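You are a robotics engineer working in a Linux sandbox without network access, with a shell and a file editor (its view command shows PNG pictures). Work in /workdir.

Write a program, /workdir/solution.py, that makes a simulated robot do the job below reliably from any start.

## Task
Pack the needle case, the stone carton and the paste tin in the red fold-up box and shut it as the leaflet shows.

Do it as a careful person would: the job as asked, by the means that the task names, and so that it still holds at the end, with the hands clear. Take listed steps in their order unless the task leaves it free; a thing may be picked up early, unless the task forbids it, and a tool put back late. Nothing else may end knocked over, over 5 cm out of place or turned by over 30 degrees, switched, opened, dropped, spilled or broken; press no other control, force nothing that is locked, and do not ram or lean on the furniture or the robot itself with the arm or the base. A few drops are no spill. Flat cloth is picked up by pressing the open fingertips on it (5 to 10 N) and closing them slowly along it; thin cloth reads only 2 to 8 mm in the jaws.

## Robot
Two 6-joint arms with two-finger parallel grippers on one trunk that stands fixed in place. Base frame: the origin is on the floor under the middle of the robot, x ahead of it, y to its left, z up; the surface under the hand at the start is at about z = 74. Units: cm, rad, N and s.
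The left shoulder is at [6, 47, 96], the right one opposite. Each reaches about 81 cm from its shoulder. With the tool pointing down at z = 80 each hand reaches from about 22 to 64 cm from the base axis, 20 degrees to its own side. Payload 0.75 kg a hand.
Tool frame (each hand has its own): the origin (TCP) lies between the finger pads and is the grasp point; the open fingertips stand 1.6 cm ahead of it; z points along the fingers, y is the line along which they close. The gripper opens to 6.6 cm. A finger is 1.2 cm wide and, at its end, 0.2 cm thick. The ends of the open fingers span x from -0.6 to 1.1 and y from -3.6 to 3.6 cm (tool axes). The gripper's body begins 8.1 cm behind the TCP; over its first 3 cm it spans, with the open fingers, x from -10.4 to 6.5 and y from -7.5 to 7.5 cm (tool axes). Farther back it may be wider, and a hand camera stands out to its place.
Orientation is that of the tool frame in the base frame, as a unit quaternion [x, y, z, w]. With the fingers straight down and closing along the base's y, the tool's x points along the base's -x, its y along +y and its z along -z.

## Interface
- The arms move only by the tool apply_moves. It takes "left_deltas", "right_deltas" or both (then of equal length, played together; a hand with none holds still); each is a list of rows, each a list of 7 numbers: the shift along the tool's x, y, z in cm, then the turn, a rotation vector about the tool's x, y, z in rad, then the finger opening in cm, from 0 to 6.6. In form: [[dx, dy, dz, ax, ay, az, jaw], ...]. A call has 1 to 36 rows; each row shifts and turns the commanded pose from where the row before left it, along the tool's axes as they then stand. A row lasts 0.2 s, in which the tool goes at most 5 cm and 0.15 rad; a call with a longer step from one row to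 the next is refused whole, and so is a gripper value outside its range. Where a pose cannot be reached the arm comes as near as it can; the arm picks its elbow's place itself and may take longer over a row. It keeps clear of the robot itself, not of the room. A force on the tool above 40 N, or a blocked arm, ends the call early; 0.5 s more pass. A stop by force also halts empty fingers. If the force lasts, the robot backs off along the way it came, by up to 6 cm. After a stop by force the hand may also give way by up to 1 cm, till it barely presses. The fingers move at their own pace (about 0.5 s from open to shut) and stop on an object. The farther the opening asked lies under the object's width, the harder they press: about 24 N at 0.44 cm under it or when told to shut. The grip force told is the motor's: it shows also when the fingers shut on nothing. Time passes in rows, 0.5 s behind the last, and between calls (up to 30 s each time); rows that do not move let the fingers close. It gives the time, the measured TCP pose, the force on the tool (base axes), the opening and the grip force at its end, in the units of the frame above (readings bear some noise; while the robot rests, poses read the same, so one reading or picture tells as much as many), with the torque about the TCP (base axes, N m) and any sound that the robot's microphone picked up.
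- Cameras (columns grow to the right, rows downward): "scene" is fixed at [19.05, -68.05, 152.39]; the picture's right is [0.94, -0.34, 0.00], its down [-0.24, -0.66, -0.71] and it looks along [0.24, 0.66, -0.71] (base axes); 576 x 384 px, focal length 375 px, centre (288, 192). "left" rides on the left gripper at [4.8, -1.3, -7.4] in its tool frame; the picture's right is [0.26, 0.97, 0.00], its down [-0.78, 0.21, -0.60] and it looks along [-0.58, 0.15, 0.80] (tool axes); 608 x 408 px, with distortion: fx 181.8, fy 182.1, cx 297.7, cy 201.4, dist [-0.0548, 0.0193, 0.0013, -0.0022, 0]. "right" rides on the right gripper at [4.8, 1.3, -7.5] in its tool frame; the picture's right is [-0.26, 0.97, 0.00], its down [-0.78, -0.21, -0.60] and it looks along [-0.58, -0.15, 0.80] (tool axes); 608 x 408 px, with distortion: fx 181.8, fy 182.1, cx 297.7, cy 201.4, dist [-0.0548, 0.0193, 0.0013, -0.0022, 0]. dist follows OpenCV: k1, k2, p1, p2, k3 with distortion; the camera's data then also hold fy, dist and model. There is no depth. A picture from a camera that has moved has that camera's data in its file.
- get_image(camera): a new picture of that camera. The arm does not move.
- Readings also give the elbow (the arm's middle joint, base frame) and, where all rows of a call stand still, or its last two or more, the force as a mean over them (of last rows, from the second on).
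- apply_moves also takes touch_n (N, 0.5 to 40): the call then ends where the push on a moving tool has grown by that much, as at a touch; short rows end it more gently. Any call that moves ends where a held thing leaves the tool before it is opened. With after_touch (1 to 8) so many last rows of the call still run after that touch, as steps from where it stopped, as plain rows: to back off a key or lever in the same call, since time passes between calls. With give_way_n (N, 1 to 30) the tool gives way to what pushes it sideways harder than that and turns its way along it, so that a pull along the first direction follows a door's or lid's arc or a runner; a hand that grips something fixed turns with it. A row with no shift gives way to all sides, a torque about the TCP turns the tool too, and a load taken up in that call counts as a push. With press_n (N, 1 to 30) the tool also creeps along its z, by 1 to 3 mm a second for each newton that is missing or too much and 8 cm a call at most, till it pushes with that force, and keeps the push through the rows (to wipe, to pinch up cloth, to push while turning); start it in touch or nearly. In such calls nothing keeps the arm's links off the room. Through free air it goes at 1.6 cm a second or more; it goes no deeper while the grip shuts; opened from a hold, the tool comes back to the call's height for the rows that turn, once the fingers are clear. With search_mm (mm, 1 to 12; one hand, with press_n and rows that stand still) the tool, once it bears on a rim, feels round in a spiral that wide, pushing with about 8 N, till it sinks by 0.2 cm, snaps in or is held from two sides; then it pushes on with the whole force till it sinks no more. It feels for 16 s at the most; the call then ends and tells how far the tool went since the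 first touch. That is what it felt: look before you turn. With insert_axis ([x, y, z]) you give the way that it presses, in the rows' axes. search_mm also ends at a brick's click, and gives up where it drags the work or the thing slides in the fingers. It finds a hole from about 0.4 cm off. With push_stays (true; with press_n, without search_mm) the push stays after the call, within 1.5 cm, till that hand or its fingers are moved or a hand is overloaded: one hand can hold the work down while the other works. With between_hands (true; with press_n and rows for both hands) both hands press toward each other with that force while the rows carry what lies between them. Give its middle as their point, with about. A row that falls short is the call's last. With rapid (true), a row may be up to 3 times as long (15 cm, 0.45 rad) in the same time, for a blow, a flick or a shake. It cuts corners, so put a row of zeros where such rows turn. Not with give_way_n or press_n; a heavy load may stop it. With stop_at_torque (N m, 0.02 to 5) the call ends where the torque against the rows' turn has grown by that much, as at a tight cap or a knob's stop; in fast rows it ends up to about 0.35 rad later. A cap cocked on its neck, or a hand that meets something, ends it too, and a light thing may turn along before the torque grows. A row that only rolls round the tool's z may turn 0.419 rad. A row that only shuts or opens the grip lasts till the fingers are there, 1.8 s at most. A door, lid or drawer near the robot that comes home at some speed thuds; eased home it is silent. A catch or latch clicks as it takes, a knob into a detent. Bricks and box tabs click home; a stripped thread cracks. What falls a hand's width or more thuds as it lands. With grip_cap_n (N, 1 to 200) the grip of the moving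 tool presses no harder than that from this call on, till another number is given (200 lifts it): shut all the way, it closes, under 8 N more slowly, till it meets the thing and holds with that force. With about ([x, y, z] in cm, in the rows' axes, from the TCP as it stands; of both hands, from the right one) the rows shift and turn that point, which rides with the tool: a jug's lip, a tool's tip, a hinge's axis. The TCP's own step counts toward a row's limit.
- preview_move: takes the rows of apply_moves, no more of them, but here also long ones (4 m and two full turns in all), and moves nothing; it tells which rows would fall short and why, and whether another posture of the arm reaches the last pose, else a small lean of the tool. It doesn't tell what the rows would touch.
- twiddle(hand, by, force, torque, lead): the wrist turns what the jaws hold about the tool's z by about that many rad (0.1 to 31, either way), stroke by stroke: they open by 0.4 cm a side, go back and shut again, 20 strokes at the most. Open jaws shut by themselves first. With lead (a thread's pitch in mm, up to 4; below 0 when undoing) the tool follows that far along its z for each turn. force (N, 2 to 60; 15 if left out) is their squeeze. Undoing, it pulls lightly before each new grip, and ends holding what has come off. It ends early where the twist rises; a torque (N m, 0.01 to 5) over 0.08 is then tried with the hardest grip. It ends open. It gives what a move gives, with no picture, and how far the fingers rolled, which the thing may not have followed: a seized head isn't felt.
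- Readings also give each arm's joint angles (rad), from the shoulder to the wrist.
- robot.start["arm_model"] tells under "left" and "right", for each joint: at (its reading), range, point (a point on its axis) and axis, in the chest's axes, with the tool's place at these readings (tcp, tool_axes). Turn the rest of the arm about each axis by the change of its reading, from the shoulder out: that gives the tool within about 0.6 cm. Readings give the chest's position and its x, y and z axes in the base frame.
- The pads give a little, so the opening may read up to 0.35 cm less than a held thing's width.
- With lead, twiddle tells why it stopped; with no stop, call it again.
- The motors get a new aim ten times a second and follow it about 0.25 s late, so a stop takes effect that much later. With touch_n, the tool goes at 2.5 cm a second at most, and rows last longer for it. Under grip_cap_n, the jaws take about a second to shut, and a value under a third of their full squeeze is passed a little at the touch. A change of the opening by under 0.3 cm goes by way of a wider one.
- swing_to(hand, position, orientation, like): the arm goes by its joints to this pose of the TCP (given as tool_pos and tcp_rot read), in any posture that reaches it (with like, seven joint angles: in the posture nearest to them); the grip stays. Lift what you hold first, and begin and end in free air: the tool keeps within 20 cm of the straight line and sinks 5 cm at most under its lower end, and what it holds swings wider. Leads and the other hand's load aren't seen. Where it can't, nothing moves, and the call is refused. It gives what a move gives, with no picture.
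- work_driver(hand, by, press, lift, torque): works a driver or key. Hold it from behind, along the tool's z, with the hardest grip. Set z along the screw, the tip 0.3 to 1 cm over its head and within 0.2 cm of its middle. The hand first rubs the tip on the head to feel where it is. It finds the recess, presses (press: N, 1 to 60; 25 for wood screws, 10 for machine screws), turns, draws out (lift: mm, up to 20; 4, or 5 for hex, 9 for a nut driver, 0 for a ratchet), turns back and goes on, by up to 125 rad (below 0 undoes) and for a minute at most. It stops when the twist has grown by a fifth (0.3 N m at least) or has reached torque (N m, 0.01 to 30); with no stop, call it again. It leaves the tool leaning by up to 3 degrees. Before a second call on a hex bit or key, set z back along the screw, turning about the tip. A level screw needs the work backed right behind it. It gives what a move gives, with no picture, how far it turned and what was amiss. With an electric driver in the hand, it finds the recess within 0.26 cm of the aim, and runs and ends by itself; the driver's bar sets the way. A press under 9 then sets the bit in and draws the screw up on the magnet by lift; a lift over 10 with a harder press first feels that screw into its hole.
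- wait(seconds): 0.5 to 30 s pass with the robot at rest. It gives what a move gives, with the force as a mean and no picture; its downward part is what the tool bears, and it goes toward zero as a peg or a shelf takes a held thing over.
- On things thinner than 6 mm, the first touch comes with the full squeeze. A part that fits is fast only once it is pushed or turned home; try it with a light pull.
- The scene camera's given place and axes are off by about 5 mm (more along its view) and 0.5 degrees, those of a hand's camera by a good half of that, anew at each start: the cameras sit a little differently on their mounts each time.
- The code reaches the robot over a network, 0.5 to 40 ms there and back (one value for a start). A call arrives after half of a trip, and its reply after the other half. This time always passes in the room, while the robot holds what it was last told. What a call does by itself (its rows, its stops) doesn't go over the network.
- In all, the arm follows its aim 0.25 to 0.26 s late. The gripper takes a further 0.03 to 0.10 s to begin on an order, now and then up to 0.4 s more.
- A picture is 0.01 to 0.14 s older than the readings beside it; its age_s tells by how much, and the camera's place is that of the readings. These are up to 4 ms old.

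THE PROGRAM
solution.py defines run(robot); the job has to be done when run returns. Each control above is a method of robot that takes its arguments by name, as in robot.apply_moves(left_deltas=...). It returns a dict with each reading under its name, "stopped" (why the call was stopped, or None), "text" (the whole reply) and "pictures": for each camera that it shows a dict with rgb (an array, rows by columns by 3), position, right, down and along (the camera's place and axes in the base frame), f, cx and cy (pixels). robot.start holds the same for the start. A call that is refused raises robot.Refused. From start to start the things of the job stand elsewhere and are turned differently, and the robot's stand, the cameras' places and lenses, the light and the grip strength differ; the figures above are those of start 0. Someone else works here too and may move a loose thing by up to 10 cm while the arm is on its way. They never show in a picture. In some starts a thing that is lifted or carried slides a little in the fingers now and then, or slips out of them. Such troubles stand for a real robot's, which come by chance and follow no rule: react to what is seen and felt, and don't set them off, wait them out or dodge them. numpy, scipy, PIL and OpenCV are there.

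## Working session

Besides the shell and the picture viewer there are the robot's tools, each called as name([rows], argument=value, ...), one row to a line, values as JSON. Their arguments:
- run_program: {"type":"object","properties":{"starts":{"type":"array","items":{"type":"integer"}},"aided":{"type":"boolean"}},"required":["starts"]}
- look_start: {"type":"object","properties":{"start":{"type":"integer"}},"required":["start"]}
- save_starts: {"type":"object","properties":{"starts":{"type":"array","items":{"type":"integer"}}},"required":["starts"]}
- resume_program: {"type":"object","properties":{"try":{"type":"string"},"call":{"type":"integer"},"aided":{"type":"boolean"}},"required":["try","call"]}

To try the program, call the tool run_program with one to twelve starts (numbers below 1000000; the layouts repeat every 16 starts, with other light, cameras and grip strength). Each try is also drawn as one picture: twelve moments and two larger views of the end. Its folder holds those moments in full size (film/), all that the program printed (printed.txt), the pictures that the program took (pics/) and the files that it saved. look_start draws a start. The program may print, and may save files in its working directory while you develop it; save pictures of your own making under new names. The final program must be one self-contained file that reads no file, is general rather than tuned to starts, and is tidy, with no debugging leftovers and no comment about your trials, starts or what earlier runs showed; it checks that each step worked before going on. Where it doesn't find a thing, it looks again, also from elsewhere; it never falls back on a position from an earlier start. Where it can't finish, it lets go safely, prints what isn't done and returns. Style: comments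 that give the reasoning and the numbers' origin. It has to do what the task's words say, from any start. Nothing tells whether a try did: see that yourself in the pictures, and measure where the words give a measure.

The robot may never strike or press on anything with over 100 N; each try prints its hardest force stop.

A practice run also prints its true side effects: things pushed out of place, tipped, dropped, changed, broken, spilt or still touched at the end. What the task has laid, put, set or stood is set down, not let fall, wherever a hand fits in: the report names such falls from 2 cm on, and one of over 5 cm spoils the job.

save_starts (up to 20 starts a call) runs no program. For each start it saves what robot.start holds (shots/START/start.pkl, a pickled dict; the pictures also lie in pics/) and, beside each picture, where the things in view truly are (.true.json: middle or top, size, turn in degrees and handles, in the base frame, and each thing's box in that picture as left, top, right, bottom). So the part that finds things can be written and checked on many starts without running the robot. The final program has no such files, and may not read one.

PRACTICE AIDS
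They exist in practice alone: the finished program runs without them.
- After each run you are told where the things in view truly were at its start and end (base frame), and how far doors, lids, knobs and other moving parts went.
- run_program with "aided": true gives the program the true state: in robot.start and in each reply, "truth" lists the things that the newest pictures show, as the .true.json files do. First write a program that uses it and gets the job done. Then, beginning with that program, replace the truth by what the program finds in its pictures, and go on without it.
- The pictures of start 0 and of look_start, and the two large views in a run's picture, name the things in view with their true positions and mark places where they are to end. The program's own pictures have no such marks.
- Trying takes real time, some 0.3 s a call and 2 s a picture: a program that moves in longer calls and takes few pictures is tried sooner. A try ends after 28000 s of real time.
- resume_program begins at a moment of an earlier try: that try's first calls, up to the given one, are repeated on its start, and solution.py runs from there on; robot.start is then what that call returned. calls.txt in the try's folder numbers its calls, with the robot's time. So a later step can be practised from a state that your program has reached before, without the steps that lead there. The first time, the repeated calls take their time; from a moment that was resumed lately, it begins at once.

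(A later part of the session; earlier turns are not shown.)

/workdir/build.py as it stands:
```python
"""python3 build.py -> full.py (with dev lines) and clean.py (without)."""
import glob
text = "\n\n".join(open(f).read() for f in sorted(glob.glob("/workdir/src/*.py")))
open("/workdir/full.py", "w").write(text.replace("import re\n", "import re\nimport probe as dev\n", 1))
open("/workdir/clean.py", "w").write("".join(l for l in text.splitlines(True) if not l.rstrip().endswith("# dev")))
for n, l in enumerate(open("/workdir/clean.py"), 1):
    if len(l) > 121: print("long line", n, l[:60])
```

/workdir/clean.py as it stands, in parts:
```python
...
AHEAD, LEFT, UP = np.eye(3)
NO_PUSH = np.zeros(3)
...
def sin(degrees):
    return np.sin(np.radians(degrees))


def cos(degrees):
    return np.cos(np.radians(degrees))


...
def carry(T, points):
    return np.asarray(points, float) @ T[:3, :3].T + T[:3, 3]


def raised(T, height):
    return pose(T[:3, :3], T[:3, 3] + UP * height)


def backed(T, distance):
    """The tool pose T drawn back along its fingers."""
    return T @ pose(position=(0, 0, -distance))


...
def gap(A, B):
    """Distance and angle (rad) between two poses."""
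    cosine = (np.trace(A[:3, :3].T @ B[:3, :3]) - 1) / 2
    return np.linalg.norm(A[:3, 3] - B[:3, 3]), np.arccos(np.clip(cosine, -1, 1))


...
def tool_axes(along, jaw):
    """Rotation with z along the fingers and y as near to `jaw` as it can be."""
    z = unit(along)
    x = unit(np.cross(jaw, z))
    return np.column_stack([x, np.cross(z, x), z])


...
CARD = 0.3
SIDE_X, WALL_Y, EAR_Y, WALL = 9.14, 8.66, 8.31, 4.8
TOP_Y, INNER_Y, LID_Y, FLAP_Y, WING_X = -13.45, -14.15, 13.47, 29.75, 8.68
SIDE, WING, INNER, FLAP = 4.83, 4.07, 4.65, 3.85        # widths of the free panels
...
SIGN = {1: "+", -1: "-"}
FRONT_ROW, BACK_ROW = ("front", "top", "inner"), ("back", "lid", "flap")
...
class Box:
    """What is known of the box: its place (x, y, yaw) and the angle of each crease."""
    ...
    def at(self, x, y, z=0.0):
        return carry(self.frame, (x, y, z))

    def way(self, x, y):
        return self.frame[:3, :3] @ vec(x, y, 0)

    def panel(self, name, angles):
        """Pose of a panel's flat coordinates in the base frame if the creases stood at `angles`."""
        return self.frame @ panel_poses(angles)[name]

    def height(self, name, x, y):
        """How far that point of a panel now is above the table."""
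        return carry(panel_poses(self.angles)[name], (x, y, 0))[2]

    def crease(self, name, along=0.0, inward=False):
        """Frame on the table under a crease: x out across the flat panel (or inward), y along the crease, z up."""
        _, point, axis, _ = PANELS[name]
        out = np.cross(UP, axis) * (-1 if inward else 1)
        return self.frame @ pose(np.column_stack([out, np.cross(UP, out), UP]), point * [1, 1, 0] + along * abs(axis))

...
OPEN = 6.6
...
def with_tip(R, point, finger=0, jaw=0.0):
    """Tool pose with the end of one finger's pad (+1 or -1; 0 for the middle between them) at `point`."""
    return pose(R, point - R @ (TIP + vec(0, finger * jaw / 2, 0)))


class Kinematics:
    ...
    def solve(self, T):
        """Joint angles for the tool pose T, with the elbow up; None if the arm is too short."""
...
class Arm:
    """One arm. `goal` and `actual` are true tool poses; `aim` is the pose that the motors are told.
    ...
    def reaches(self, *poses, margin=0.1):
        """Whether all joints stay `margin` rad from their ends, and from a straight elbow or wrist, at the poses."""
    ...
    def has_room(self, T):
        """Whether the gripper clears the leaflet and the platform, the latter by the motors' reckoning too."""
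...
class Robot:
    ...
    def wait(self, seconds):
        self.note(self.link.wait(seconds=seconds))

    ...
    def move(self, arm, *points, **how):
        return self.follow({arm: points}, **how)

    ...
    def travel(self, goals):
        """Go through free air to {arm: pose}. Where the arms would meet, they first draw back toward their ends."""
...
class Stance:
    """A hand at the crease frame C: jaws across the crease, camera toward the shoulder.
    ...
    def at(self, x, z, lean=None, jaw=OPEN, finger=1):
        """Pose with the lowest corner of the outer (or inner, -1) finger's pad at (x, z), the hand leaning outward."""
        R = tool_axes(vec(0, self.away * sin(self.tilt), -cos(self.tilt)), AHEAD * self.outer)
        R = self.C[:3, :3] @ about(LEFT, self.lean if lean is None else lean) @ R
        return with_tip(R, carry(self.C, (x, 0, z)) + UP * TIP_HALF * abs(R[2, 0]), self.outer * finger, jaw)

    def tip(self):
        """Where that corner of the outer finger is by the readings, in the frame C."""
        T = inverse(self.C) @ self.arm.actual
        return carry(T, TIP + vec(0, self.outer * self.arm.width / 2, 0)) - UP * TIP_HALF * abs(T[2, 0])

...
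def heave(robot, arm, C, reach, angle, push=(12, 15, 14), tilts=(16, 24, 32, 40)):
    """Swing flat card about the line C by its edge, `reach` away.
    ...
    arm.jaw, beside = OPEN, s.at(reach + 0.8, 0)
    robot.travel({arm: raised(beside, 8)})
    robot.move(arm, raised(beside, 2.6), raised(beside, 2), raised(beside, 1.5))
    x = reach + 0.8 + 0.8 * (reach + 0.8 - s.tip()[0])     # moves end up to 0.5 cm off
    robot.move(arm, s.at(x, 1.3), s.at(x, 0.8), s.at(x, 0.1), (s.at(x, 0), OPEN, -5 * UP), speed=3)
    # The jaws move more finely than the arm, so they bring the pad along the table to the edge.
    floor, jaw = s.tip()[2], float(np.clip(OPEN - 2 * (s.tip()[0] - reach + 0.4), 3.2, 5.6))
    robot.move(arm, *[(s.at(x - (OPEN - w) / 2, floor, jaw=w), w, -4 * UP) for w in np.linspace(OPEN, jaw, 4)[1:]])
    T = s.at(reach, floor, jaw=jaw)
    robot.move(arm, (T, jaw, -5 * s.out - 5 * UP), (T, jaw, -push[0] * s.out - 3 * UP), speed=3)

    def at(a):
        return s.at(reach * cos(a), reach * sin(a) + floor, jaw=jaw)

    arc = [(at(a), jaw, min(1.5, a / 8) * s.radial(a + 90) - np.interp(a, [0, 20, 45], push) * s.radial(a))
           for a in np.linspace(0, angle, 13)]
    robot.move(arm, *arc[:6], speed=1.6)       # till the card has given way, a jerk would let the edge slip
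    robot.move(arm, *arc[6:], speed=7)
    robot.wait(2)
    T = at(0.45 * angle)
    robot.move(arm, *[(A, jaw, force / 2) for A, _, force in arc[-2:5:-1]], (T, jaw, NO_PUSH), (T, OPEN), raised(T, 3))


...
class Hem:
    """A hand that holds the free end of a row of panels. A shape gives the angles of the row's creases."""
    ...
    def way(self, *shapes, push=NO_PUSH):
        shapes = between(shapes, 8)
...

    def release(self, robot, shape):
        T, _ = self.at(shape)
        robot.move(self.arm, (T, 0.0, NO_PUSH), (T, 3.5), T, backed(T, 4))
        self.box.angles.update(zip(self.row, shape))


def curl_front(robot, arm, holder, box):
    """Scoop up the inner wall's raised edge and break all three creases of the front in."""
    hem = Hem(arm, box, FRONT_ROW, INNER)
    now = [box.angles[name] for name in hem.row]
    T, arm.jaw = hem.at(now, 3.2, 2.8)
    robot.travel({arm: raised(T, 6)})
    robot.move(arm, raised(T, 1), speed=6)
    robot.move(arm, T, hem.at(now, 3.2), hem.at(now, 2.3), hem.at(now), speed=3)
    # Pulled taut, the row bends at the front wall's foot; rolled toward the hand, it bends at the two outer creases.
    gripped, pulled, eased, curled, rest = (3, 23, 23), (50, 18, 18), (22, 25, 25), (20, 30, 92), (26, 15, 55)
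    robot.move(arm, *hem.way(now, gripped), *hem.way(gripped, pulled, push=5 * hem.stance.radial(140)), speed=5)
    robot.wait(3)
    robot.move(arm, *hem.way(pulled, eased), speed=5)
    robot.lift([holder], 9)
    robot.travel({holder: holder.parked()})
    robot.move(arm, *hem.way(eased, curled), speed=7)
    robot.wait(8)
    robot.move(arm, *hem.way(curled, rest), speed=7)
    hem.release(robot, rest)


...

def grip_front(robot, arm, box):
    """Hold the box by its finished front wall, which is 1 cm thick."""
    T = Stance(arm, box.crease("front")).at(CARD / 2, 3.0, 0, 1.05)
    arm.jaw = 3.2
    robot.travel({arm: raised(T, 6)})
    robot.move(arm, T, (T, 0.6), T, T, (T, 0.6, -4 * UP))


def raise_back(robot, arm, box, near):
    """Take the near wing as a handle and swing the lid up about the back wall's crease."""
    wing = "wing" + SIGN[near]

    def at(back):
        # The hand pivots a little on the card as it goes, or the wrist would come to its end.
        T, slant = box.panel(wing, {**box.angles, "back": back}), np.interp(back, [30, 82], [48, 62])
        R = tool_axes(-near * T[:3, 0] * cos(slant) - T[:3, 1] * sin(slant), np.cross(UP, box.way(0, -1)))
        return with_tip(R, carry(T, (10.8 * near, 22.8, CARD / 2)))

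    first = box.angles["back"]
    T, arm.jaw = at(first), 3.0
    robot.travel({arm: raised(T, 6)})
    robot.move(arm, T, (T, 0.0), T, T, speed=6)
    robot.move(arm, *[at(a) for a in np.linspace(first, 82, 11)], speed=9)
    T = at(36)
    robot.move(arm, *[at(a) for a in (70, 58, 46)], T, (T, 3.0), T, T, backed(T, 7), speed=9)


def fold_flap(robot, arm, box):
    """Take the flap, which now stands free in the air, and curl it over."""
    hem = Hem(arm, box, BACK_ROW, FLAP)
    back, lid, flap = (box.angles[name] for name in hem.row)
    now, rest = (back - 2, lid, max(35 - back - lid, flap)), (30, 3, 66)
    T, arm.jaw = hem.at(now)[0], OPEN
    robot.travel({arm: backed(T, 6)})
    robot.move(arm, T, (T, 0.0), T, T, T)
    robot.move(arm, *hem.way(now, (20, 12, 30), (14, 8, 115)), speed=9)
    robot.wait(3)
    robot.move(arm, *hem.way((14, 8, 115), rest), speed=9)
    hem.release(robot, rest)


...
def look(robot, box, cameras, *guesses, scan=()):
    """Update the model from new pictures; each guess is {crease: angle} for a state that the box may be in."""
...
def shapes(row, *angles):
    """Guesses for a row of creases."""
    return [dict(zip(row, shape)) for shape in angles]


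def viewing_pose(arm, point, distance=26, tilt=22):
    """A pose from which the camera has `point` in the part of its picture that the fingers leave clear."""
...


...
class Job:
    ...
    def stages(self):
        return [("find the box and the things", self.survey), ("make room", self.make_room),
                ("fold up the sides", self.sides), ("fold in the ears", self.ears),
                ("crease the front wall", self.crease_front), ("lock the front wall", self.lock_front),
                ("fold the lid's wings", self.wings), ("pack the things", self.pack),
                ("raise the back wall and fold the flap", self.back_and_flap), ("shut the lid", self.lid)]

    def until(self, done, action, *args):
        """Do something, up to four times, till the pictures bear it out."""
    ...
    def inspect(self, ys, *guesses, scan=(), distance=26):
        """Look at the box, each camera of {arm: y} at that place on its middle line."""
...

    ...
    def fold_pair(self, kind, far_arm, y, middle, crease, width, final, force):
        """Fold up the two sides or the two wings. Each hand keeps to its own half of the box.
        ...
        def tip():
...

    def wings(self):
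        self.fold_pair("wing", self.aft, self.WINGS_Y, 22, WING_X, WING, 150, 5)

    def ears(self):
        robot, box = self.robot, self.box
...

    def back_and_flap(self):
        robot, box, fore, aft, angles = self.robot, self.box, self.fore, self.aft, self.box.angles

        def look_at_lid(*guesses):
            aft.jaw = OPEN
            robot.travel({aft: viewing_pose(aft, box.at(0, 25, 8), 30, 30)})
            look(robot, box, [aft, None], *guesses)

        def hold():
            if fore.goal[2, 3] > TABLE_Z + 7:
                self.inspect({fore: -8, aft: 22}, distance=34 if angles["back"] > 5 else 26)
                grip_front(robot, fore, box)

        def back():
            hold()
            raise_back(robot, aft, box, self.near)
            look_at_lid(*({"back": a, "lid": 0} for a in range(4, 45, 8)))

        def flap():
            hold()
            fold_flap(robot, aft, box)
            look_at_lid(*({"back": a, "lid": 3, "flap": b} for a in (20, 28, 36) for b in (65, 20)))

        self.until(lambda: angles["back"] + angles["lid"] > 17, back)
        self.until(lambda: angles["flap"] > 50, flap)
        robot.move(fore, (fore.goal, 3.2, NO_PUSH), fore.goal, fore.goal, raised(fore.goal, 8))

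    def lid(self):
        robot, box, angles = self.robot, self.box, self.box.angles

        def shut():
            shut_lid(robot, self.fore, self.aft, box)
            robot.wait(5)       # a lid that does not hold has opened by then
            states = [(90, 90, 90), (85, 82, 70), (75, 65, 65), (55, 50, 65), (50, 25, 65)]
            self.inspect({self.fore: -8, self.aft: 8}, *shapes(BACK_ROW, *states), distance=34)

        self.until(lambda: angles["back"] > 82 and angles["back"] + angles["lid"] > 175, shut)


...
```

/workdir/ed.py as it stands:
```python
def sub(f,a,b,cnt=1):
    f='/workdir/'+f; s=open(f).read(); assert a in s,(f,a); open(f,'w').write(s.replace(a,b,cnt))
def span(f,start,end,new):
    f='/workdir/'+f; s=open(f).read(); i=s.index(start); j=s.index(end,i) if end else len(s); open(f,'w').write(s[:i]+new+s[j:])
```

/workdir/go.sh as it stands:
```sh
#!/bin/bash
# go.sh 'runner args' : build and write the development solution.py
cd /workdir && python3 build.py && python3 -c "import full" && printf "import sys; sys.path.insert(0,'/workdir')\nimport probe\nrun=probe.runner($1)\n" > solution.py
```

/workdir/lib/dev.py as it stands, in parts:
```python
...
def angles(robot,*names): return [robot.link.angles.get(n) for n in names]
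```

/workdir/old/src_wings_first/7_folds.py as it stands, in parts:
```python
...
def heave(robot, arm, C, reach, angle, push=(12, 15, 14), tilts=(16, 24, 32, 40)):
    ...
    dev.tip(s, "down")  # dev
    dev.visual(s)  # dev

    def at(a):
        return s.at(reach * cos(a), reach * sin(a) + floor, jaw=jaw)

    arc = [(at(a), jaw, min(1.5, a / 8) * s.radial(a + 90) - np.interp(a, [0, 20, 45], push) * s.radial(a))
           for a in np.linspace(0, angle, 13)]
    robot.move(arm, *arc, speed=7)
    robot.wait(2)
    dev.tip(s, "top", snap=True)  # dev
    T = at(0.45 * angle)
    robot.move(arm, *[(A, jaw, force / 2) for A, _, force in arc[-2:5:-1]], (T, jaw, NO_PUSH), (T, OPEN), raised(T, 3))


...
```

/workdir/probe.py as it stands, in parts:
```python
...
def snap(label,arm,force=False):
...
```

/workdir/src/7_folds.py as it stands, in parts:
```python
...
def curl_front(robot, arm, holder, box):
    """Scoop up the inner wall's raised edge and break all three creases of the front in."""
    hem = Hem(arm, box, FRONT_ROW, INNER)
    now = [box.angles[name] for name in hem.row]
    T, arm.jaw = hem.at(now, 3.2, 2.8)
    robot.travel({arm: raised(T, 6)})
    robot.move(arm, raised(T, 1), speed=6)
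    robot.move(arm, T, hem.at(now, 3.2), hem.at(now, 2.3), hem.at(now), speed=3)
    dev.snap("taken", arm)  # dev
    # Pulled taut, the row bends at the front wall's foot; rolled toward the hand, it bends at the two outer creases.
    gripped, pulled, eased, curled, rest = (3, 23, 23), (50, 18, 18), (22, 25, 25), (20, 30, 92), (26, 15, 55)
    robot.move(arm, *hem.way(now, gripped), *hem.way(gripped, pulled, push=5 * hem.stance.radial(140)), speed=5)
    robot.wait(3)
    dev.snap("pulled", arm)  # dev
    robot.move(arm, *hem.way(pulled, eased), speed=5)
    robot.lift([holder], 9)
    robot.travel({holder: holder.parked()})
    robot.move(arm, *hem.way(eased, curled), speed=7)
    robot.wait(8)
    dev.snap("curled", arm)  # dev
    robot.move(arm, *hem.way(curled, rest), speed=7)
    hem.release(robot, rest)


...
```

resume_program(try="062_start16", call=199, aided=true)

```text
start 16: the program ran to its end; ended at 700 s after 152 calls; force stops 0; side effects: sampler is still touched; picture: runs/070_start16/film.png
truly, at the start (base frame, cm): needle case middle [61.8, 35.8, 74.9], turned -69.0 degrees; red fold-up box inside top [47.6, -3.3, 74.3], turned -172.0 degrees; stone carton middle [32.8, -36.1, 75.0], turned 52.0 degrees; paste tin middle [38.5, 33.5, 75.0], turned -27.0 degrees; red fold-up box middle [47.5, -3.1, 74.1], turned -172.0 degrees; red fold-up box right side middle [36.1, -4.7, 74.1], turned to 0.0 degrees (shut 90.0, open 0.0); red fold-up box right back ear middle [37.6, -15.6, 74.1], turned to 0.0 degrees (shut 90.0, open 0.0); red fold-up box right front ear middle [34.5, 6.4, 74.1], turned to -0.0 degrees (shut 90.0, open 0.0); red fold-up box back wall middle [49.1, -14.1, 74.1], turned to -0.0 degrees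 (shut 90.0, open 0.0); red fold-up box front wall middle [46.0, 7.8, 74.1], turned to -0.0 degrees (shut 90.0, open 0.0); red fold-up box right lid wing middle [40.1, -26.3, 74.1], turned to 0.0 degrees (shut 90.0, open 0.0); red fold-up box wall top middle [45.6, 10.5, 74.1], turned to -0.0 degrees (shut 90.0, open 0.0); red fold-up box inner wall middle [45.3, 13.2, 74.1], turned to 0.0 degrees (shut 90.0, open 0.0); red fold-up box lid middle [50.5, -24.6, 74.1], turned to 0.0 degrees (shut 90.0, open 0.0); red fold-up box left side middle [59.0, -1.5, 74.1], turned to 0.0 degrees (shut 90.0, open 0.0); red fold-up box left back ear middle [60.5, -12.5, 74.1], turned to 0.0 degrees (shut 90.0, open 0.0)
truly, at the end (base frame, cm): needle case middle [61.8, 35.8, 74.9], turned -69.0 degrees; red fold-up box inside top [38.2, -1.2, 74.3], turned 173.0 degrees; stone carton middle [33.3, -39.6, 75.0], turned 0.0 degrees; paste tin middle [38.0, 42.6, 75.0], turned -27.0 degrees; red fold-up box middle [38.2, -1.0, 74.1], turned 173.0 degrees; red fold-up box inner wall middle [40.3, 15.4, 74.3], turned to 1.2 degrees (shut 90.0, open 0.0); red fold-up box wall top middle [40.0, 12.7, 74.2], turned to 1.1 degrees (shut 90.0, open 0.0); red fold-up box front wall middle [39.6, 10.0, 74.2], turned to 0.6 degrees (shut 90.0, open 0.0); red fold-up box right back ear middle [30.5, -8.3, 76.8], turned to 91.3 degrees (shut 90.0, open 0.0); red fold-up box back wall middle [36.8, -12.0, 74.1], turned to 0.1 degrees (shut 90.0, open 0.0); red fold-up box left back ear middle [43.9, -10.0, 76.9], turned to 92.3 degrees (shut 90.0, open 0.0); red fold-up box right side middle [28.9, 0.2, 76.5], turned to 83.4 degrees (shut 90.0, open 0.0); red fold-up box left side middle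 [47.6, -2.2, 76.5], turned to 81.8 degrees (shut 90.0, open 0.0); red fold-up box right front ear middle [32.8, 8.7, 76.9], turned to 77.4 degrees (shut 90.0, open 0.0); red fold-up box left front ear middle [46.0, 7.1, 76.9], turned to 75.7 degrees (shut 90.0, open 0.0); red fold-up box lid middle [35.5, -22.4, 74.2], turned to -0.1 degrees (shut 90.0, open 0.0)
truly, parts that move: red fold-up box right side turns from 90 (shut) to 0 (open) degrees: 0 at the start, 0 to 83.5 on the way, 83.4 at the end; red fold-up box right back ear turns from 90 (shut) to 0 (open) degrees: 0 at the start, 0 to 91.7 on the way, 91.3 at the end; red fold-up box right front ear turns from 90 (shut) to 0 (open) degrees: -0 at the start, -0 to 77.7 on the way, 77.4 at the end; red fold-up box back wall turns from 90 (shut) to 0 (open) degrees: -0 at the start, -0.1 to 0.1 on the way, 0.1 at the end; red fold-up box front wall turns from 90 (shut) to 0 (open) degrees: -0 at the start, -0 to 5.4 on the way, 0.6 at the end; red fold-up box right lid wing turns from 90 (shut) to 0 (open) degrees: 0 at the start, 0 to 0 on the way, 0 at the end; red fold-up box wall top turns from 90 (shut) to 0 (open) degrees: -0 at the start, -0 to 3.6 on the way, 1.1 at the end; red fold-up box inner wall turns from 90 (shut) to 0 (open) degrees: 0 at the start, -0.2 to 3.1 on the way, 1.2 at the end
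ok
```

```bash
cd /workdir && grep -v LOOK runs/070_start16/log.txt | cut -c1-190
```

```text
{'front': 0.0, 'top': 0.4, 'inner': -0.0} 19 12 0 0.4 10.97 0.05 F-2/15 | 10.00 0.05 F6/15 | 9.97 0.07 F16/19 | 9.59 1.19 F9/-5 edge z 1.14 slip 0.00
{'front': 0.4, 'top': 1.1, 'inner': 1.2} 19 3 0 0.4 10.98 0.05 F-1/12 | 10.09 0.02 F6/12 | 9.87 0.09 F12/-2 | 9.79 0.89 F9/-6 edge z 1.05 slip -0.20
{'front': 0.8, 'top': 1.2, 'inner': 1.3} 13 9 0 0.4 11.14 0.08 F1/13 | 10.08 0.09 F3/12 | 9.99 0.06 F10/18 | 9.84 1.27 F5/-5 edge z 1.50 slip -0.31
{'front': 0.4, 'top': 1.0, 'inner': 1.1} 13 9 18 0.4 10.83 0.07 F-7/15 | 10.12 0.04 F2/10 | 10.05 0.10 F11/5 | 9.88 1.27 F9/-5 edge z 1.42 slip -0.22
{'front': 0.5, 'top': 1.1, 'inner': 1.2} 13 3 18 0.4 11.02 0.02 F-4/11 | 10.15 0.04 F6/15 | 9.99 0.15 F9/-3 | 9.93 1.11 F8/-6 edge z 1.31 slip -0.22
{'front': 0.8, 'top': 1.2, 'inner': 1.3} 19 12 0 0.4 11.04 0.09 F2/13 | 10.09 0.05 F2/6 | 9.98 0.06 F14/21 | 9.95 0.83 F9/-3 edge z 1.12 slip -0.38
{'front': 0.8, 'top': 1.2, 'inner': 1.3} 19 3 0 0.4 11.05 0.05 F2/11 | 10.01 0.09 F7/10 | 9.87 0.17 F12/-3 | 9.79 1.03 F8/-6 edge z 1.28 slip -0.30
{'front': 0.8, 'top': 1.2, 'inner': 1.3} 13 9 0 0.4 11.00 0.08 F-4/14 | 10.15 0.01 F1/13 | 10.04 0.07 F11/15 | 10.00 1.24 F8/-5 edge z 1.47 slip -0.31
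{'front': 0.8, 'top': 1.2, 'inner': 1.3} 13 9 18 0.4 10.95 0.05 F-6/10 | 10.05 0.08 F6/15 | 9.97 0.05 F11/17 | 9.88 0.91 F6/-6 edge z 1.11 slip -0.25
{'front': 0.8, 'top': 1.2, 'inner': 1.3} 13 3 18 0.4 11.08 0.08 F-3/11 | 10.12 0.03 F4/12 | 10.03 0.13 F9/-3 | 10.02 1.04 F8/-5 edge z 1.14 slip -0.18
{'front': 0.8, 'top': 1.2, 'inner': 1.3} 19 12 0 0.4 10.84 0.02 F-1/11 | 10.13 0.00 F4/12 | 10.13 0.01 F18/18 | 9.76 0.85 F8/-5 edge z 1.10 slip -0.27
{'front': 0.3, 'top': 1.1, 'inner': 1.2} 19 3 0 0.4 11.06 0.00 F-0/18 | 10.04 -0.00 F8/17 | 9.86 0.08 F12/-2 | 9.76 0.94 F8/-4 edge z 1.08 slip -0.14
{'front': 0.9, 'top': 1.3, 'inner': 1.3} 13 9 0 0.4 10.93 0.03 F-4/16 | 9.97 0.04 F3/14 | 10.03 0.08 F16/18 | 9.84 1.21 F7/-5 edge z 1.47 slip -0.29
{'front': 0.7, 'top': 1.2, 'inner': 1.2} 13 9 18 0.4 10.93 0.11 F-2/12 | 10.15 0.13 F2/3 | 10.05 0.07 F9/17 | 9.89 1.21 F7/-4 edge z 1.42 slip -0.32
{'front': 0.6, 'top': 1.1, 'inner': 1.2} 13 3 18 0.4 10.91 0.03 F-4/14 | 10.15 0.02 F3/15 | 10.08 0.10 F12/-3 | 9.93 1.11 F6/-5 edge z 1.29 slip -0.21
END #351 t=700 real 204
```

```bash
cd /workdir && python3 - <<'E'
from ed import *
sub('src/7_folds.py','''    robot.move(arm, *arc[:6], speed=1.6)       # till the card has given way, a jerk would let the edge slip
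    dev.tip(s, "mid", snap=True)  # dev
    robot.move(arm, *arc[6:], speed=7)
''','''    robot.move(arm, *arc, speed=7)
''')
sub('src/7_folds.py','''    T = s.at(reach, floor, jaw=jaw)
    robot.move(arm, (T, jaw, -5 * s.out - 5 * UP), (T, jaw, -push[0] * s.out - 3 * UP), speed=3)
''','''    # The fingertip has to stay on the table till the push is full, for the pad overlaps the edge by 0.2 cm at best.
    T = s.at(reach, floor, jaw=jaw)
    robot.move(arm, (T, jaw, -5 * s.out - 5 * UP), (T, jaw, -push[0] * (s.out + 0.65 * UP)), speed=3)
''')
E
cat dry.py; cat > t7.py <<'E'
from clean import *
np.set_printoptions(precision=0,suppress=True,linewidth=200)
rd={n+'_joint angles':[0.6,0.07,0,1.4,0,1.6,0.6] for n in ('left','right')}; rd.update(left_grip_width=6.6,right_grip_width=6.6)
arm=Arm('right',-1,rd); arm.leaflet_x=53
for by in (3,10):
  box=Box((38.3,by,180)); box.angles.update(back=30,lid=4)
  for s in (1,-1):
    name='wing'+SIGN[s]
    for sense in (1,-1):
      print(by,name,'bracket', end=' ')
      for a,sl in ((0,10),(45,25),(90,45),(120,45),(155,45),(155,28)):
        T=box.panel(name,{**box.angles,name:a})
        R=tool_axes(-(T[:3,1]*cos(sl)+s*T[:3,0]*sin(sl)),sense*T[:3,2])
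        P=with_tip(R,carry(T,(s*11.4,25.8,CARD/2)))
        if a==0: print('in' if R[:,0]@T[:3,0]*s>0 else 'out')
        q=arm.kin.solve(P)
        print('   ',a,sl,None if q is None else np.degrees(q),arm.reaches(P),arm.has_room(P))
E
python3 build.py; python3 t7.py
```

```text
"""Kinematic dry run: python3 dry.py [layouts] [seeds]"""
import sys, pickle, json, glob, types, traceback, collections, numpy as np
import clean as F
from clean import *
np.set_printoptions(precision=1,suppress=True,linewidth=200)
class Refused(Exception): pass
def where():
    return '/'.join(f.name for f in traceback.extract_stack() if f.filename.endswith('clean.py') and f.name not in ('follow','move','until','rows','<dictcomp>','<listcomp>','<lambda>'))
def dry(k,seed,foot=None):
    rng=np.random.default_rng(seed*100+k)
    st=pickle.load(open(f'shots/{k}/start.pkl','rb'))
    t=json.load(open(glob.glob(f'shots/{k}/**/*scene.true.json',recursive=True)[0])); t=t if isinstance(t,list) else t.get('things',t)
    true={x['name']:vec(*x['centre'][:2],x['yaw']) for x in t if 'yaw' in x and 'centre' in x}
    S=types.SimpleNamespace(held=None,rows=0,calls=0,worst={},item=None)
    def note(kind,value,limit):
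        if value<limit:
            key=(kind,where())
            S.worst[key]=min(S.worst.get(key,9e9),value)
    class Link:
        start=st
        def reply(s):
            r={'text':'heard: click','stopped':None}
            for a in job.robot.arms:
                r[a.name+'_joint angles']=np.insert(a.motor_joints(a.goal),2,0); r[a.name+'_grip_width']=a.jaw if a.jaw>0 or not S.held else S.held
            return r
        def wait(s,seconds): S.rows+=seconds*5; return s.reply()
        def swing_to(s,**k):
            r=s.reply(); r[k['hand']+'_joint angles']=np.array(k['like']); return r
        def apply_moves(s,**k):
            arms=job.robot.arms; n=len(next(iter(k.values()))); S.rows+=n+2.5; S.calls+=1
            w=where(); travel=w.endswith('travel')
            box=getattr(job,'box',None)
            if box is not None and travel:
                pts=placed(panel_frames(box.frame,box.angles),RIM_PANEL,RIM_POINT)[::2]
            for i in range(n):
                P={a:(a.passed[i][1] if a.name+'_deltas' in k else a.goal) for a in arms}
                H={a:a.hull(P[a]) for a in arms}
                (A,r),(B,q)=H.values()
                note('arm-arm'+('' if 'twist' not in w else ' '+sys._getframe(3).f_locals.get('name','')),np.min(np.linalg.norm(A[:,None]-B,axis=2)-r[:,None]-q),0.8)
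                for a in arms:
                    if a.name+'_deltas' not in k: continue
                    j=a.motor_joints(P[a]); m=np.r_[j-a.kin.LOW,a.kin.HIGH-j]
                    note('joint %d %s'%(np.argmin(m)%6+1,a.name[0]),np.degrees(m.min()),2.5)
                    note('elbow '+a.name[0],np.degrees(j[2]-a.kin.CRANK),8)
                    note('wrist '+a.name[0],np.degrees(j[4]),3)
                    C,r=H[a]; x,y,z=C.T
                    note('leaflet '+a.name[0],np.min(np.where((abs(y)<23+r)&(z<TABLE_Z+32),(S.foot-x)*cos(28)+(z-TABLE_Z)*sin(28)-r,9)),0.2)
                    note('platform '+a.name[0],np.min(np.hypot(np.maximum(x-PLATFORM_X,0),np.maximum(z-PLATFORM_Z,0))[:15]-r[:15]),0.8)
                    note('table '+a.name[0],np.min((z-TABLE_Z-r)[:9]),0.5)
                    if box is not None and travel:
                        note('box '+a.name[0],np.min(np.linalg.norm(C[:,None]-pts,axis=2)-r[:,None]),0.7)
                    for it in job.items:
                        if it.place is not None and it is not S.item and z.min()<TABLE_Z+8:
                            L=np.abs(carry(inverse(lying(*it.place)),C)-[0,0,1])-np.array(it.size)/2
                            note('item '+it.name[:5]+' '+a.name[0],np.min(np.linalg.norm(np.maximum(L,0),axis=1)-r),0.5)
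            return s.reply()
    Link.Refused=Refused
    job=Job(Link())
    S.foot=foot or FOOT.get(k,60)
    def calibrate(robot):
        for a in robot.arms: robot.swing(a,a.parked())
        b=true['red fold-up box']
        for a in robot.arms:
            V=list(viewpoints(a,carry(lying(*b),(0,3,0)))); note('viewpoints',len(V),9)
            for T in V: robot.travel({a:T})
            robot.travel({a:a.parked()})
        for a in robot.arms:
            m=a.motor_joints(a.goal); a.offsets=np.radians(rng.normal(0,1,6)*[0.6,0.8,0.8,3.5,2,3.5]); a.goal=a.kin.forward(m+a.offsets)
        return Box(b)
    def look(robot,box,cams,*guesses,scan=()):
        box.place=box.place+rng.normal(0,1,3)*[0.15,0.3,0.6]
        g=dict(guesses[0]) if guesses else {}
        if 'back' in g and len(guesses)>5: g={'back':rng.uniform(20,32),'lid':0,**({'flap':63} if 'flap' in g else {})}
        if g.get('back')==90 or not g or len(guesses)==1: box.angles.update(g)
        else: box.angles.update({n:v+rng.uniform(-4,4) for n,v in g.items()})
        for n in scan:
            if 'ear' in n and box.angles[n]==0: box.angles[n]=rng.uniform(-48,-12)
    def see(self,pictures):
        if self.place is None: self.place=true[self.name]
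        if S.item is self and S.put: self.place=S.target
        return 0.1
    def move_item(robot,box,item,others,target):
        S.held,S.item,S.put,S.target=item.size[1],item,False,target
        try: MOVE(robot,box,item,others,target)
        finally: S.held=S.item=None
    def measure(self,*a): S.put=True
    F.calibrate,F.look,F.move_item,Item.see,Item.measure=calibrate,look,move_item,see,measure
    F.leaflet_foot=lambda *a:S.foot; Robot.picture=lambda *a:None
    def until(self,done,action,*args):
        for _ in range(3):
            action(*args)
            if done(): return
        raise Stuck('not done '+action.__name__)
    Job.until=until
    try:
        for text,stage in job.stages(): stage()
        job.let_go()
    except Stuck as e: print(k,seed,'STUCK',text,e,[f.name for f in traceback.extract_tb(sys.exc_info()[2])][3:],job.box.place)
    return S
MOVE=F.move_item
FOOT={14:53}
try: FOOT=pickle.load(open('feet.pkl','rb'))
except Exception: pass
if __name__=='__main__':
    ks=eval(sys.argv[1]) if len(sys.argv)>1 else range(16); seeds=eval(sys.argv[2]) if len(sys.argv)>2 else [0]
    allw=collections.defaultdict(list); times=[]
    for k in ks:
        for seed in seeds:
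            S=dry(k,seed); times.append(round(S.rows/5))
            for key,v in S.worst.items(): allw[key].append((round(float(v),1),k))
    for key,v in sorted(allw.items()): print(*key,len(v),sorted(v)[:4])
    print(times)
3 wing+ bracket in
    0 10 [ 28.  11. 153. 120.  48. -80.] True True
    45 25 [ 44.  -2. 148. 115.  13. -13.] True True
    90 45 [ 45.   7. 120.  11.  45. 128.] True True
    120 45 [ 35.  19. 107.  26.  66. 131.] True True
    155 45 [ 25.  32.  99.  41.  83. 141.] True True
    155 28 [ 22.  24. 114.  53.  68. 131.] True True
3 wing+ bracket out
    0 10 [ 29.  11. 154. 122.  48.  98.] True True
    45 25 [ 46.  -2. 148. 117.  12. 167.] True True
    90 45 [ 46.   8. 119.  11.  46. -51.] True True
    120 45 [ 36.  20. 106.  26.  66. -48.] True True
    155 45 [ 25.  34.  97.  41.  84. -38.] True True
    155 28 [ 22.  25. 112.  52.  68. -48.] True True
3 wing- bracket out
    0 10 [ 11.  44.  84.  62.  71. -26.] True True
    45 25 [ 18.  43.  72.  42.  78. -50.] True True
    90 45 [ 31.  30.  83.  11.  61. -64.] True True
    120 45 [ 36.  19. 107.  -1.  29. -72.] True True
    155 45 [  38.   16.  130. -168.   16.   70.] True True
    155 28 [ 26.  17. 126. 111.  23. 141.] True True
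3 wing- bracket in
    0 10 [ 11.  42.  86.  62.  70. 152.] True True
    45 25 [ 17.  42.  74.  42.  77. 129.] True True
    90 45 [ 30.  30.  84.  11.  61. 115.] True True
    120 45 [ 35.  18. 108.  -1.  28. 106.] True True
    155 45 [  36.   16.  130. -171.   16. -107.] False True
    155 28 [ 25.  18. 126. 109.  24. -38.] True True
10 wing+ bracket in
    0 10 [ 43.  15. 145. 133.  41. -79.] True True
    45 25 [ 55.   6. 137. 127.   6. -16.] False True
    90 45 [ 53.  16. 108.   9.  48. 137.] True True
    120 45 [ 42.  26.  96.  27.  67. 139.] True True
    155 45 [ 32.  37.  89.  45.  83. 149.] True True
    155 28 [ 31.  28. 106.  56.  65. 138.] True True
10 wing+ bracket out
    0 10 [ 44.  15. 146. 135.  41. 100.] True True
    45 25 [ 57.   6. 137. 129.   5. 163.] False True
    90 45 [ 53.  17. 106.   9.  49. -42.] True True
    120 45 [ 43.  27.  94.  27.  68. -40.] True True
    155 45 [ 33.  39.  87.  45.  83. -31.] True True
    155 28 [ 31.  29. 104.  56.  65. -41.] True True
10 wing- bracket out
    0 10 [ 19.  46.  78.  64.  67. -21.] True False
    45 25 [ 25.  48.  62.  42.  77. -42.] True True
    90 45 [ 38.  38.  69.   9.  66. -56.] True True
    120 45 [ 44.  26.  96.  -7.  34. -61.] True True
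    155 45 [  47.   22.  119. -135.   15.   43.] True True
    155 28 [ 36.  22. 118. 116.  16. 144.] True True
10 wing- bracket in
    0 10 [ 19.  45.  81.  65.  66. 158.] True True
    45 25 [ 24.  47.  65.  43.  76. 137.] True True
    90 45 [ 37.  37.  71.  10.  65. 124.] True True
    120 45 [ 43.  25.  96.  -6.  33. 118.] True True
    155 45 [  45.   22.  119. -138.   14. -135.] True True
    155 28 [ 35.  22. 117. 113.  17. -35.] True True
```

```bash
cd /workdir && python3 - <<'E'
from ed import *
span('src/7_folds.py','def grip_front(','def fold_flap(','''def grip_front(robot, arm, box):
    """Hold the box down by its finished front wall, which is 1 cm thick."""
    T = Stance(arm, box.crease("front")).at(CARD / 2, 3.0, 0, 1.05)
    arm.jaw = 3.2
    robot.travel({arm: raised(T, 6)})
    robot.move(arm, T, (T, 0.0), T, T, (T, 0.0, -20 * UP))


def raise_back(robot, arm, box):
    """Take the flap's raised edge and swing the whole row up about the back wall's foot."""
    hem = Hem(arm, box, BACK_ROW, FLAP)
    hem.scoop(robot)
    dev.snap("taken", arm)  # dev
    # Kept taut, the row bends at its foot.
    now, square, rest = hem.shape(), (84, 6, -6), (32, 4, 0)
    robot.move(arm, *hem.way(now, (30, 8, 0), square, push=2 * UP), speed=9)
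    robot.wait(3)
    dev.snap("lifted", None)  # dev
    robot.move(arm, *hem.way(square, rest), speed=9)
    hem.release(robot, rest)


def twist_wing(robot, arm, box, s, final=140, slants=(8, 12, 28), r=3.1, y=26.0):
    """Pinch a wing's rear corner and roll it over the lid."""
    name = "wing" + SIGN[s]

    def at(angle):
        T, slant = box.panel(name, {**box.angles, name: angle}), np.interp(angle, [0, 55, 120], slants)
        R = tool_axes(-T[:3, 1] * cos(slant) - s * T[:3, 0] * sin(slant), T[:3, 2] * np.sign(box.way(1, 0)[0]) * -s * arm.side * -1)
        dev.say("   bracket in", R[:, 0] @ T[:3, 0] * s > 0) if angle == final else None  # dev
        return with_tip(R, carry(T, (s * (WING_X + r), y, CARD / 2)))

    first, rest = box.angles[name], 0.56 * final
    T, arm.jaw = at(first), 3.0
    robot.travel({arm: backed(T, 6)})
    robot.move(arm, T, (T, 0.0), T, T, T, speed=6)
    dev.snap("taken", arm)  # dev
    for a in np.linspace(first, final, 8)[1:]:
        robot.move(arm, at(a - 10), at(a), speed=7)
        dev.say("   ", a, arm.width, gap(arm.goal, arm.actual)); dev.snap(name, arm)  # dev
    robot.wait(8)
    dev.snap(name, None)  # dev
    T = at(rest)
    robot.move(arm, *[at(a) for a in np.linspace(final, rest, 6)], (T, 2.0), T, backed(T, 6))
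    box.angles[name] = rest


''')
sub('src/7_folds.py','''    def release(self, robot, shape):''','''    def shape(self):
        return [self.box.angles[name] for name in self.row]

    def scoop(self, robot):
        """Get the outer finger under an edge that stands 1 cm or more off the table, and close in on it."""
        arm, now = self.arm, self.shape()
        T, arm.jaw = self.at(now, 3.2, 2.8)
        robot.travel({arm: raised(T, 6)})
        robot.move(arm, raised(T, 1), speed=6)
        robot.move(arm, T, self.at(now, 3.2), self.at(now, 2.3), self.at(now), speed=3)

    def release(self, robot, shape):''')
span('src/7_folds.py','''    now = [box.angles[name] for name in hem.row]
    T, arm.jaw''','''    dev.snap("taken", arm)''','''    hem.scoop(robot)
''')
sub('src/7_folds.py','*hem.way(now, gripped)','*hem.way(hem.shape(), gripped)')
sub('src/7_folds.py','back, lid, flap = (box.angles[name] for name in hem.row)','back, lid, flap = hem.shape()')
span('src/8_job.py','    def back_and_flap(self):','    def lid(self):','''    def look_at_lid(self, *guesses):
        self.aft.jaw = OPEN
        self.robot.travel({self.aft: viewing_pose(self.aft, self.box.at(0, 25, 8), 30, 30)})
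        look(self.robot, self.box, [self.aft, None], *guesses)

    def hold_front(self):
        """Have the fore hand hold the box, unless it does already."""
        if not self.fore.push.any():
            self.inspect({self.fore: -8, self.aft: 22}, distance=34 if self.box.angles["back"] > 5 else 26)
            grip_front(self.robot, self.fore, self.box)

    def back(self):
        robot, box, aft, angles = self.robot, self.box, self.aft, self.box.angles

        def lift_edge():
            self.hold_front()
            self.inspect({aft: 29}, distance=22)
            heave(robot, aft, box.crease("back"), FLAP_Y + FLAP - WALL_Y, 42, (12, 11, 9), (0, 8, 16))
            self.look_at_lid(*shapes(BACK_ROW, (8, 4, 0), (14, 8, 0), (0, 0, 0)))

        def lift():
            self.hold_front()
            raise_back(robot, aft, box)
            self.look_at_lid(*shapes(BACK_ROW, *((a, 5, 0) for a in range(4, 45, 8))))

        self.until(lambda: box.height("flap", 0, FLAP_Y + FLAP) > 0.9, lift_edge)
        self.until(lambda: angles["back"] > 20, lift)

    def wings(self):
        robot, box, aft, angles = self.robot, self.box, self.aft, self.box.angles

        def fold(s, name):
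            self.hold_front()
            before = angles[name]
            twist_wing(robot, aft, box, s)
            self.look_at_lid({name: 85}, {name: 55}, {name: before})

        for s in (self.near, -self.near):
            self.until(lambda: angles["wing" + SIGN[s]] > 50, fold, s, "wing" + SIGN[s])

    def flap(self):
        robot, box, fore, angles = self.robot, self.box, self.fore, self.box.angles

        def fold():
            self.hold_front()
            fold_flap(robot, self.aft, box)
            self.look_at_lid(*shapes(BACK_ROW, *((a, 3, b) for a in (20, 28, 36) for b in (65, 20))))

        self.until(lambda: angles["flap"] > 50, fold)
        robot.move(fore, (fore.goal, 0.0, NO_PUSH), (fore.goal, 3.2), fore.goal, fore.goal, raised(fore.goal, 8))

''')
sub('src/8_job.py','''    def wings(self):
        self.fold_pair("wing", self.aft, self.WINGS_Y, 22, WING_X, WING, 150, 5)

''','')
sub('src/8_job.py','''                ("fold the lid's wings", self.wings), ("pack the things", self.pack),
                ("raise the back wall and fold the flap", self.back_and_flap), ("shut the lid", self.lid)]''','''                ("pack the things", self.pack), ("raise the back wall", self.back),
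                ("fold the lid's wings", self.wings), ("fold the flap", self.flap), ("shut the lid", self.lid)]''')
E
./go.sh "ck='068_start16/ck_6.pkl',last=7,snaps=(7,8)"; grep -n "def twist_wing" -A8 clean.py | head -12; tail -3 runs/068_start16/calls.txt
```

```text
long line 1522         R = tool_axes(-T[:3, 1] * cos(slant) - s * T[:3, 0] 
1516:def twist_wing(robot, arm, box, s, final=140, slants=(8, 12, 28), r=3.1, y=26.0):
1517-    """Pinch a wing's rear corner and roll it over the lid."""
1518-    name = "wing" + SIGN[s]
1519-
1520-    def at(angle):
1521-        T, slant = box.panel(name, {**box.angles, name: angle}), np.interp(angle, [0, 55, 120], slants)
1522-        R = tool_axes(-T[:3, 1] * cos(slant) - s * T[:3, 0] * sin(slant), T[:3, 2] * np.sign(box.way(1, 0)[0]) * -s * arm.side * -1)
1523-        return with_tip(R, carry(T, (s * (WING_X + r), y, CARD / 2)))
1524-
308 662.0 s apply_moves
309 662.0 s get_image
310 662.0 s get_image
```

```bash
cd /workdir && python3 - <<'E'
from ed import *
sub('src/7_folds.py','T[:3, 2] * np.sign(box.way(1, 0)[0]) * -s * arm.side * -1)','s * T[:3, 2])')
E
./go.sh "ck='068_start16/ck_6.pkl',last=7,snaps=(7,8)"
```

```text
(no output)
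```

resume_program(try="068_start16", call=310, aided=true)

```text
start 16: the program ran to its end; ended at 843 s after 101 calls; force stops 0; side effects: sampler front is still touched; sampler inner is still touched; picture: runs/071_start16/film.png
truly, at the start (base frame, cm): needle case middle [61.8, 35.8, 74.9], turned -69.0 degrees; red fold-up box inside top [47.6, -3.3, 74.3], turned -172.0 degrees; stone carton middle [32.8, -36.1, 75.0], turned 52.0 degrees; paste tin middle [38.5, 33.5, 75.0], turned -27.0 degrees; red fold-up box middle [47.5, -3.1, 74.1], turned -172.0 degrees; red fold-up box right side middle [36.1, -4.7, 74.1], turned to 0.0 degrees (shut 90.0, open 0.0); red fold-up box right back ear middle [37.6, -15.6, 74.1], turned to 0.0 degrees (shut 90.0, open 0.0); red fold-up box right front ear middle [34.5, 6.4, 74.1], turned to -0.0 degrees (shut 90.0, open 0.0); red fold-up box back wall middle [49.1, -14.1, 74.1], turned to -0.0 degrees (shut 90.0, open 0.0); red fold-up box front wall middle [46.0, 7.8, 74.1], turned to -0.0 degrees (shut 90.0, open 0.0); red fold-up box right lid wing middle [40.1, -26.3, 74.1], turned to 0.0 degrees (shut 90.0, open 0.0); red fold-up box wall top middle [45.6, 10.5, 74.1], turned to -0.0 degrees (shut 90.0, open 0.0); red fold-up box inner wall middle [45.3, 13.2, 74.1], turned to 0.0 degrees (shut 90.0, open 0.0); red fold-up box lid middle [50.5, -24.6, 74.1], turned to 0.0 degrees (shut 90.0, open 0.0); red fold-up box left side middle [59.0, -1.5, 74.1], turned to 0.0 degrees (shut 90.0, open 0.0); red fold-up box left back ear middle [60.5, -12.5, 74.1], turned to 0.0 degrees (shut 90.0, open 0.0)
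truly, at the end (base frame, cm): needle case middle [43.0, 4.1, 75.2], turned -90.0 degrees; red fold-up box inside top [38.9, 3.6, 74.3], turned -179.0 degrees; stone carton middle [36.4, 0.2, 75.3], turned 1.0 degrees; paste tin middle [36.3, 6.7, 75.3], turned -86.0 degrees; red fold-up box middle [38.9, 3.7, 74.1], turned -179.0 degrees; red fold-up box wall top middle [38.7, 12.0, 79.0], turned to 88.8 degrees (shut 90.0, open 0.0); red fold-up box inner wall middle [38.7, 11.7, 76.6], turned to 91.8 degrees (shut 90.0, open 0.0); red fold-up box front wall middle [38.7, 12.4, 76.6], turned to 90.5 degrees (shut 90.0, open 0.0); red fold-up box left side middle [48.1, 4.0, 76.6], turned to 89.2 degrees (shut 90.0, open 0.0); red fold-up box right side middle [29.7, 3.5, 76.6], turned to 89.2 degrees (shut 90.0, open 0.0); red fold-up box left back ear middle [45.6, -4.3, 76.6], turned to 91.8 degrees (shut 90.0, open 0.0); red fold-up box right back ear middle [32.6, -4.7, 76.6], turned to 90.5 degrees (shut 90.0, open 0.0); red fold-up box back wall middle [39.2, -7.3, 74.2], turned to 0.0 degrees (shut 90.0, open 0.0); red fold-up box lid flap middle [39.7, -28.0, 74.2], turned to 0.8 degrees (shut 90.0, open 0.0); red fold-up box lid middle [39.4, -17.9, 74.2], turned to -0.0 degrees (shut 90.0, open 0.0); red fold-up box left lid wing middle [50.0, -17.9, 74.2], turned to 0.8 degrees (shut 90.0, open 0.0)
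truly, parts that move: red fold-up box right side turns from 90 (shut) to 0 (open) degrees: 0 at the start, 0 to 89.2 on the way, 89.2 at the end; red fold-up box right back ear turns from 90 (shut) to 0 (open) degrees: 0 at the start, 0 to 91.7 on the way, 90.5 at the end; red fold-up box right front ear turns from 90 (shut) to 0 (open) degrees: -0 at the start, -0 to 90 on the way, 89.6 at the end; red fold-up box back wall turns from 90 (shut) to 0 (open) degrees: -0 at the start, -0.5 to 0.2 on the way, 0 at the end; red fold-up box front wall turns from 90 (shut) to 0 (open) degrees: -0 at the start, -0 to 90.5 on the way, 90.5 at the end; red fold-up box right lid wing turns from 90 (shut) to 0 (open) degrees: 0 at the start, 0 to 1 on the way, 0.8 at the end; red fold-up box wall top turns from 90 (shut) to 0 (open) degrees: -0 at the start, -0 to 90.1 on the way, 88.8 at the end; red fold-up box inner wall turns from 90 (shut) to 0 (open) degrees: 0 at the start, -0.2 to 122.2 on the way, 91.8 at the end
Traceback (most recent call last):
  File "/workdir/probe.py", line 115, in run
    stage(); save(k+1)
    ~~~~~^^
  File "/workdir/full.py", line 1933, in back
    self.until(lambda: box.height("flap", 0, FLAP_Y + FLAP) > 0.9, lift_edge)
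    ~~~~~~~~~~^^^^^^^^^^^^^^^^^^^^^^^^^^^^^^^^^^^^^^^^^^^^^^^^^^^^^^^^^^^^^^^
  File "/workdir/full.py", line 1704, in until
    raise Stuck("four attempts did not do it")
full.Stuck: four attempts did not do it
```

```bash
cd /workdir && cut -c1-190 runs/071_start16/log.txt
```

```text
STAGE 6 pack the things #310 t=662 real 0
  ITEM #312 needle [ 61.7  36.6 -68.6] 0.10 err -0.1 0.8 0 z 0.9 tilt 0
  ITEM #314 needle [ 61.7  36.4 111.4] 0.09 err -0.1 0.6 0 z 0.9 tilt 0
   held (array([43.01,  2.94, 90.45]), (12.5, 3.4, 1.9), np.float64(0.10442198619376974)) [ 43.24   3.39 -90.81] -0.0500330671747804
  ITEM #325 needle [43.   3.8 88.6] 0.05 err 0.2 0.5 1 z 1.2 tilt 0
  ITEM #327 stone  [ 33.8 -39.    0. ] 0.06 err 0.5 0.6 0 z 1.0 tilt 0
  ITEM #329 stone  [ 33.8 -39.1  -0.2] 0.06 err 0.5 0.5 -0 z 1.0 tilt 0
   held (array([36.53,  0.1 , -0.4 ]), (8.5, 3.0, 2.0), np.float64(0.03446608996341755)) [36.4   0.38 -0.81] -0.3007899232750191
  ITEM #335 stone  [36.3  0.2 -0.8] 0.05 err 0.2 0.6 0 z 1.3 tilt 0
  ITEM #337 paste  [37.9 43.1  0.2] 0.08 err -0.1 0.5 0 z 1.0 tilt 0
  ITEM #339 paste  [37.9 43.1  0.2] 0.11 err -0.1 0.5 0 z 1.0 tilt 0
   held (array([36.31,  5.77, -0.91]), (5.4, 5.4, 2.0), np.float64(0.18823621664953624)) [ 36.58   6.08 269.19] -0.2294746035212114
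  ITEM #350 paste  [36.5  6.6  3.3] 0.11 err 0.2 0.4 0 z 1.3 tilt 0
CHECKPOINT 7 call 350
STAGE 7 raise the back wall #350 t=722 real 80
  LOOK #353 t=726 votes 426/6 at [ 38.9   3.6 179.4] err 0.2 0.5 0 | s+ 90(89) be+ 92(91?) fe+ 90(90) front 88(89) top 85(88) inner 94(91) s- 90(89) be- 93(92?) fe- 90(90)
  LOOK #357 t=734 votes 257/3 at [ 39.    3.6 179.1] err 0.3 0.4 0 | 
    . above [25.67 -0.11  1.25] w 6.6 F [ 0. -2.  3.] tilt 0
    . low [25.74  0.06  0.15] w 6.6 F [ 2. -4. 20.] tilt 0
    . edge [24.9   0.01  0.13] w 4.29 F [ 5. -3.  5.] tilt 0
    . down [24.76  0.26  0.15] w 4.39 F [10. -4.  1.] tilt 0
    . top [17.72 -0.   16.72] w 4.24 F [ 4. -5. -1.] tilt 0
     snap top #365 
  LOOK #369 t=760 votes 436/19 at [ 38.9   3.9 180.1] err 0.2 0.5 0 | lid -5(-0)
NOT DONE lift_edge ()
  LOOK #371 t=762 votes 268/3 at [ 39.1   3.9 179.8] err 0.4 0.5 -0 | top 84(89)
    . above [25.69  0.09  1.35] w 6.6 F [-1.  1.  3.] tilt 0
    . low [25.76 -0.15  0.14] w 6.6 F [ 1. -4. 18.] tilt 0
    . edge [24.97  0.    0.17] w 4.24 F [ 6. -4.  5.] tilt 0
    . down [24.87  0.2   0.22] w 4.34 F [11. -5.  2.] tilt 0
    . top [17.89 -0.08 16.46] w 4.16 F [ 3. -4. -2.] tilt 0
     snap top #379 
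  LOOK #383 t=788 votes 433/18 at [ 39.1   4.  180.8] err 0.3 0.5 -0 | back 4(-0) top 84(89) lid -5(-0)
NOT DONE lift_edge ()
  LOOK #385 t=790 votes 272/3 at [ 39.2   4.  180.6] err 0.4 0.5 -0 | top 83(89)
    . above [25.59  0.12  1.36] w 6.58 F [-1.  2.  2.] tilt 0
    . low [25.92  0.19  0.15] w 6.55 F [ 1. -3. 14.] tilt 0
    . edge [24.98  0.17  0.14] w 3.93 F [ 3. -1.  7.] tilt 0
    . down [24.88  0.29  0.17] w 4.11 F [13. -6.  4.] tilt 0
    . top [17.84  0.02 16.66] w 3.87 F [ 4. -5. -1.] tilt 0
     snap top #393 
  LOOK #397 t=815 votes 431/18 at [ 39.    4.1 181.2] err 0.2 0.4 0 | back 4(0) top 83(89) lid -5(-0)
NOT DONE lift_edge ()
  LOOK #399 t=818 votes 257/2 at [ 39.3   4.1 181. ] err 0.5 0.4 -0 | front 86(90) top 83(89) lid -4(-0)
    . above [25.66  0.01  1.44] w 6.58 F [-1.  1.  2.] tilt 0
    . low [25.7   0.04  0.14] w 6.58 F [ 1. -2. 19.] tilt 0
    . edge [24.97  0.07  0.11] w 4.29 F [2. 1. 5.] tilt 0
    . down [24.89  0.28  0.14] w 4.47 F [14. -7.  3.] tilt 0
    . top [17.73 -0.08 16.72] w 4.24 F [ 4. -5. -1.] tilt 0
     snap top #407 
  LOOK #411 t=843 votes 435/19 at [ 39.1   4.3 181.6] err 0.2 0.6 1 | top 82(89) lid -5(-0)
NOT DONE lift_edge ()
Traceback (most recent call last):
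  File "/workdir/probe.py", line 115, in run
    stage(); save(k+1)
    ~~~~~^^
  File "/workdir/full.py", line 1933, in back
    self.until(lambda: box.height("flap", 0, FLAP_Y + FLAP) > 0.9, lift_edge)
    ~~~~~~~~~~^^^^^^^^^^^^^^^^^^^^^^^^^^^^^^^^^^^^^^^^^^^^^^^^^^^^^^^^^^^^^^^
  File "/workdir/full.py", line 1704, in until
    raise Stuck("four attempts did not do it")
full.Stuck: four attempts did not do it

END #411 t=843 real 281
```

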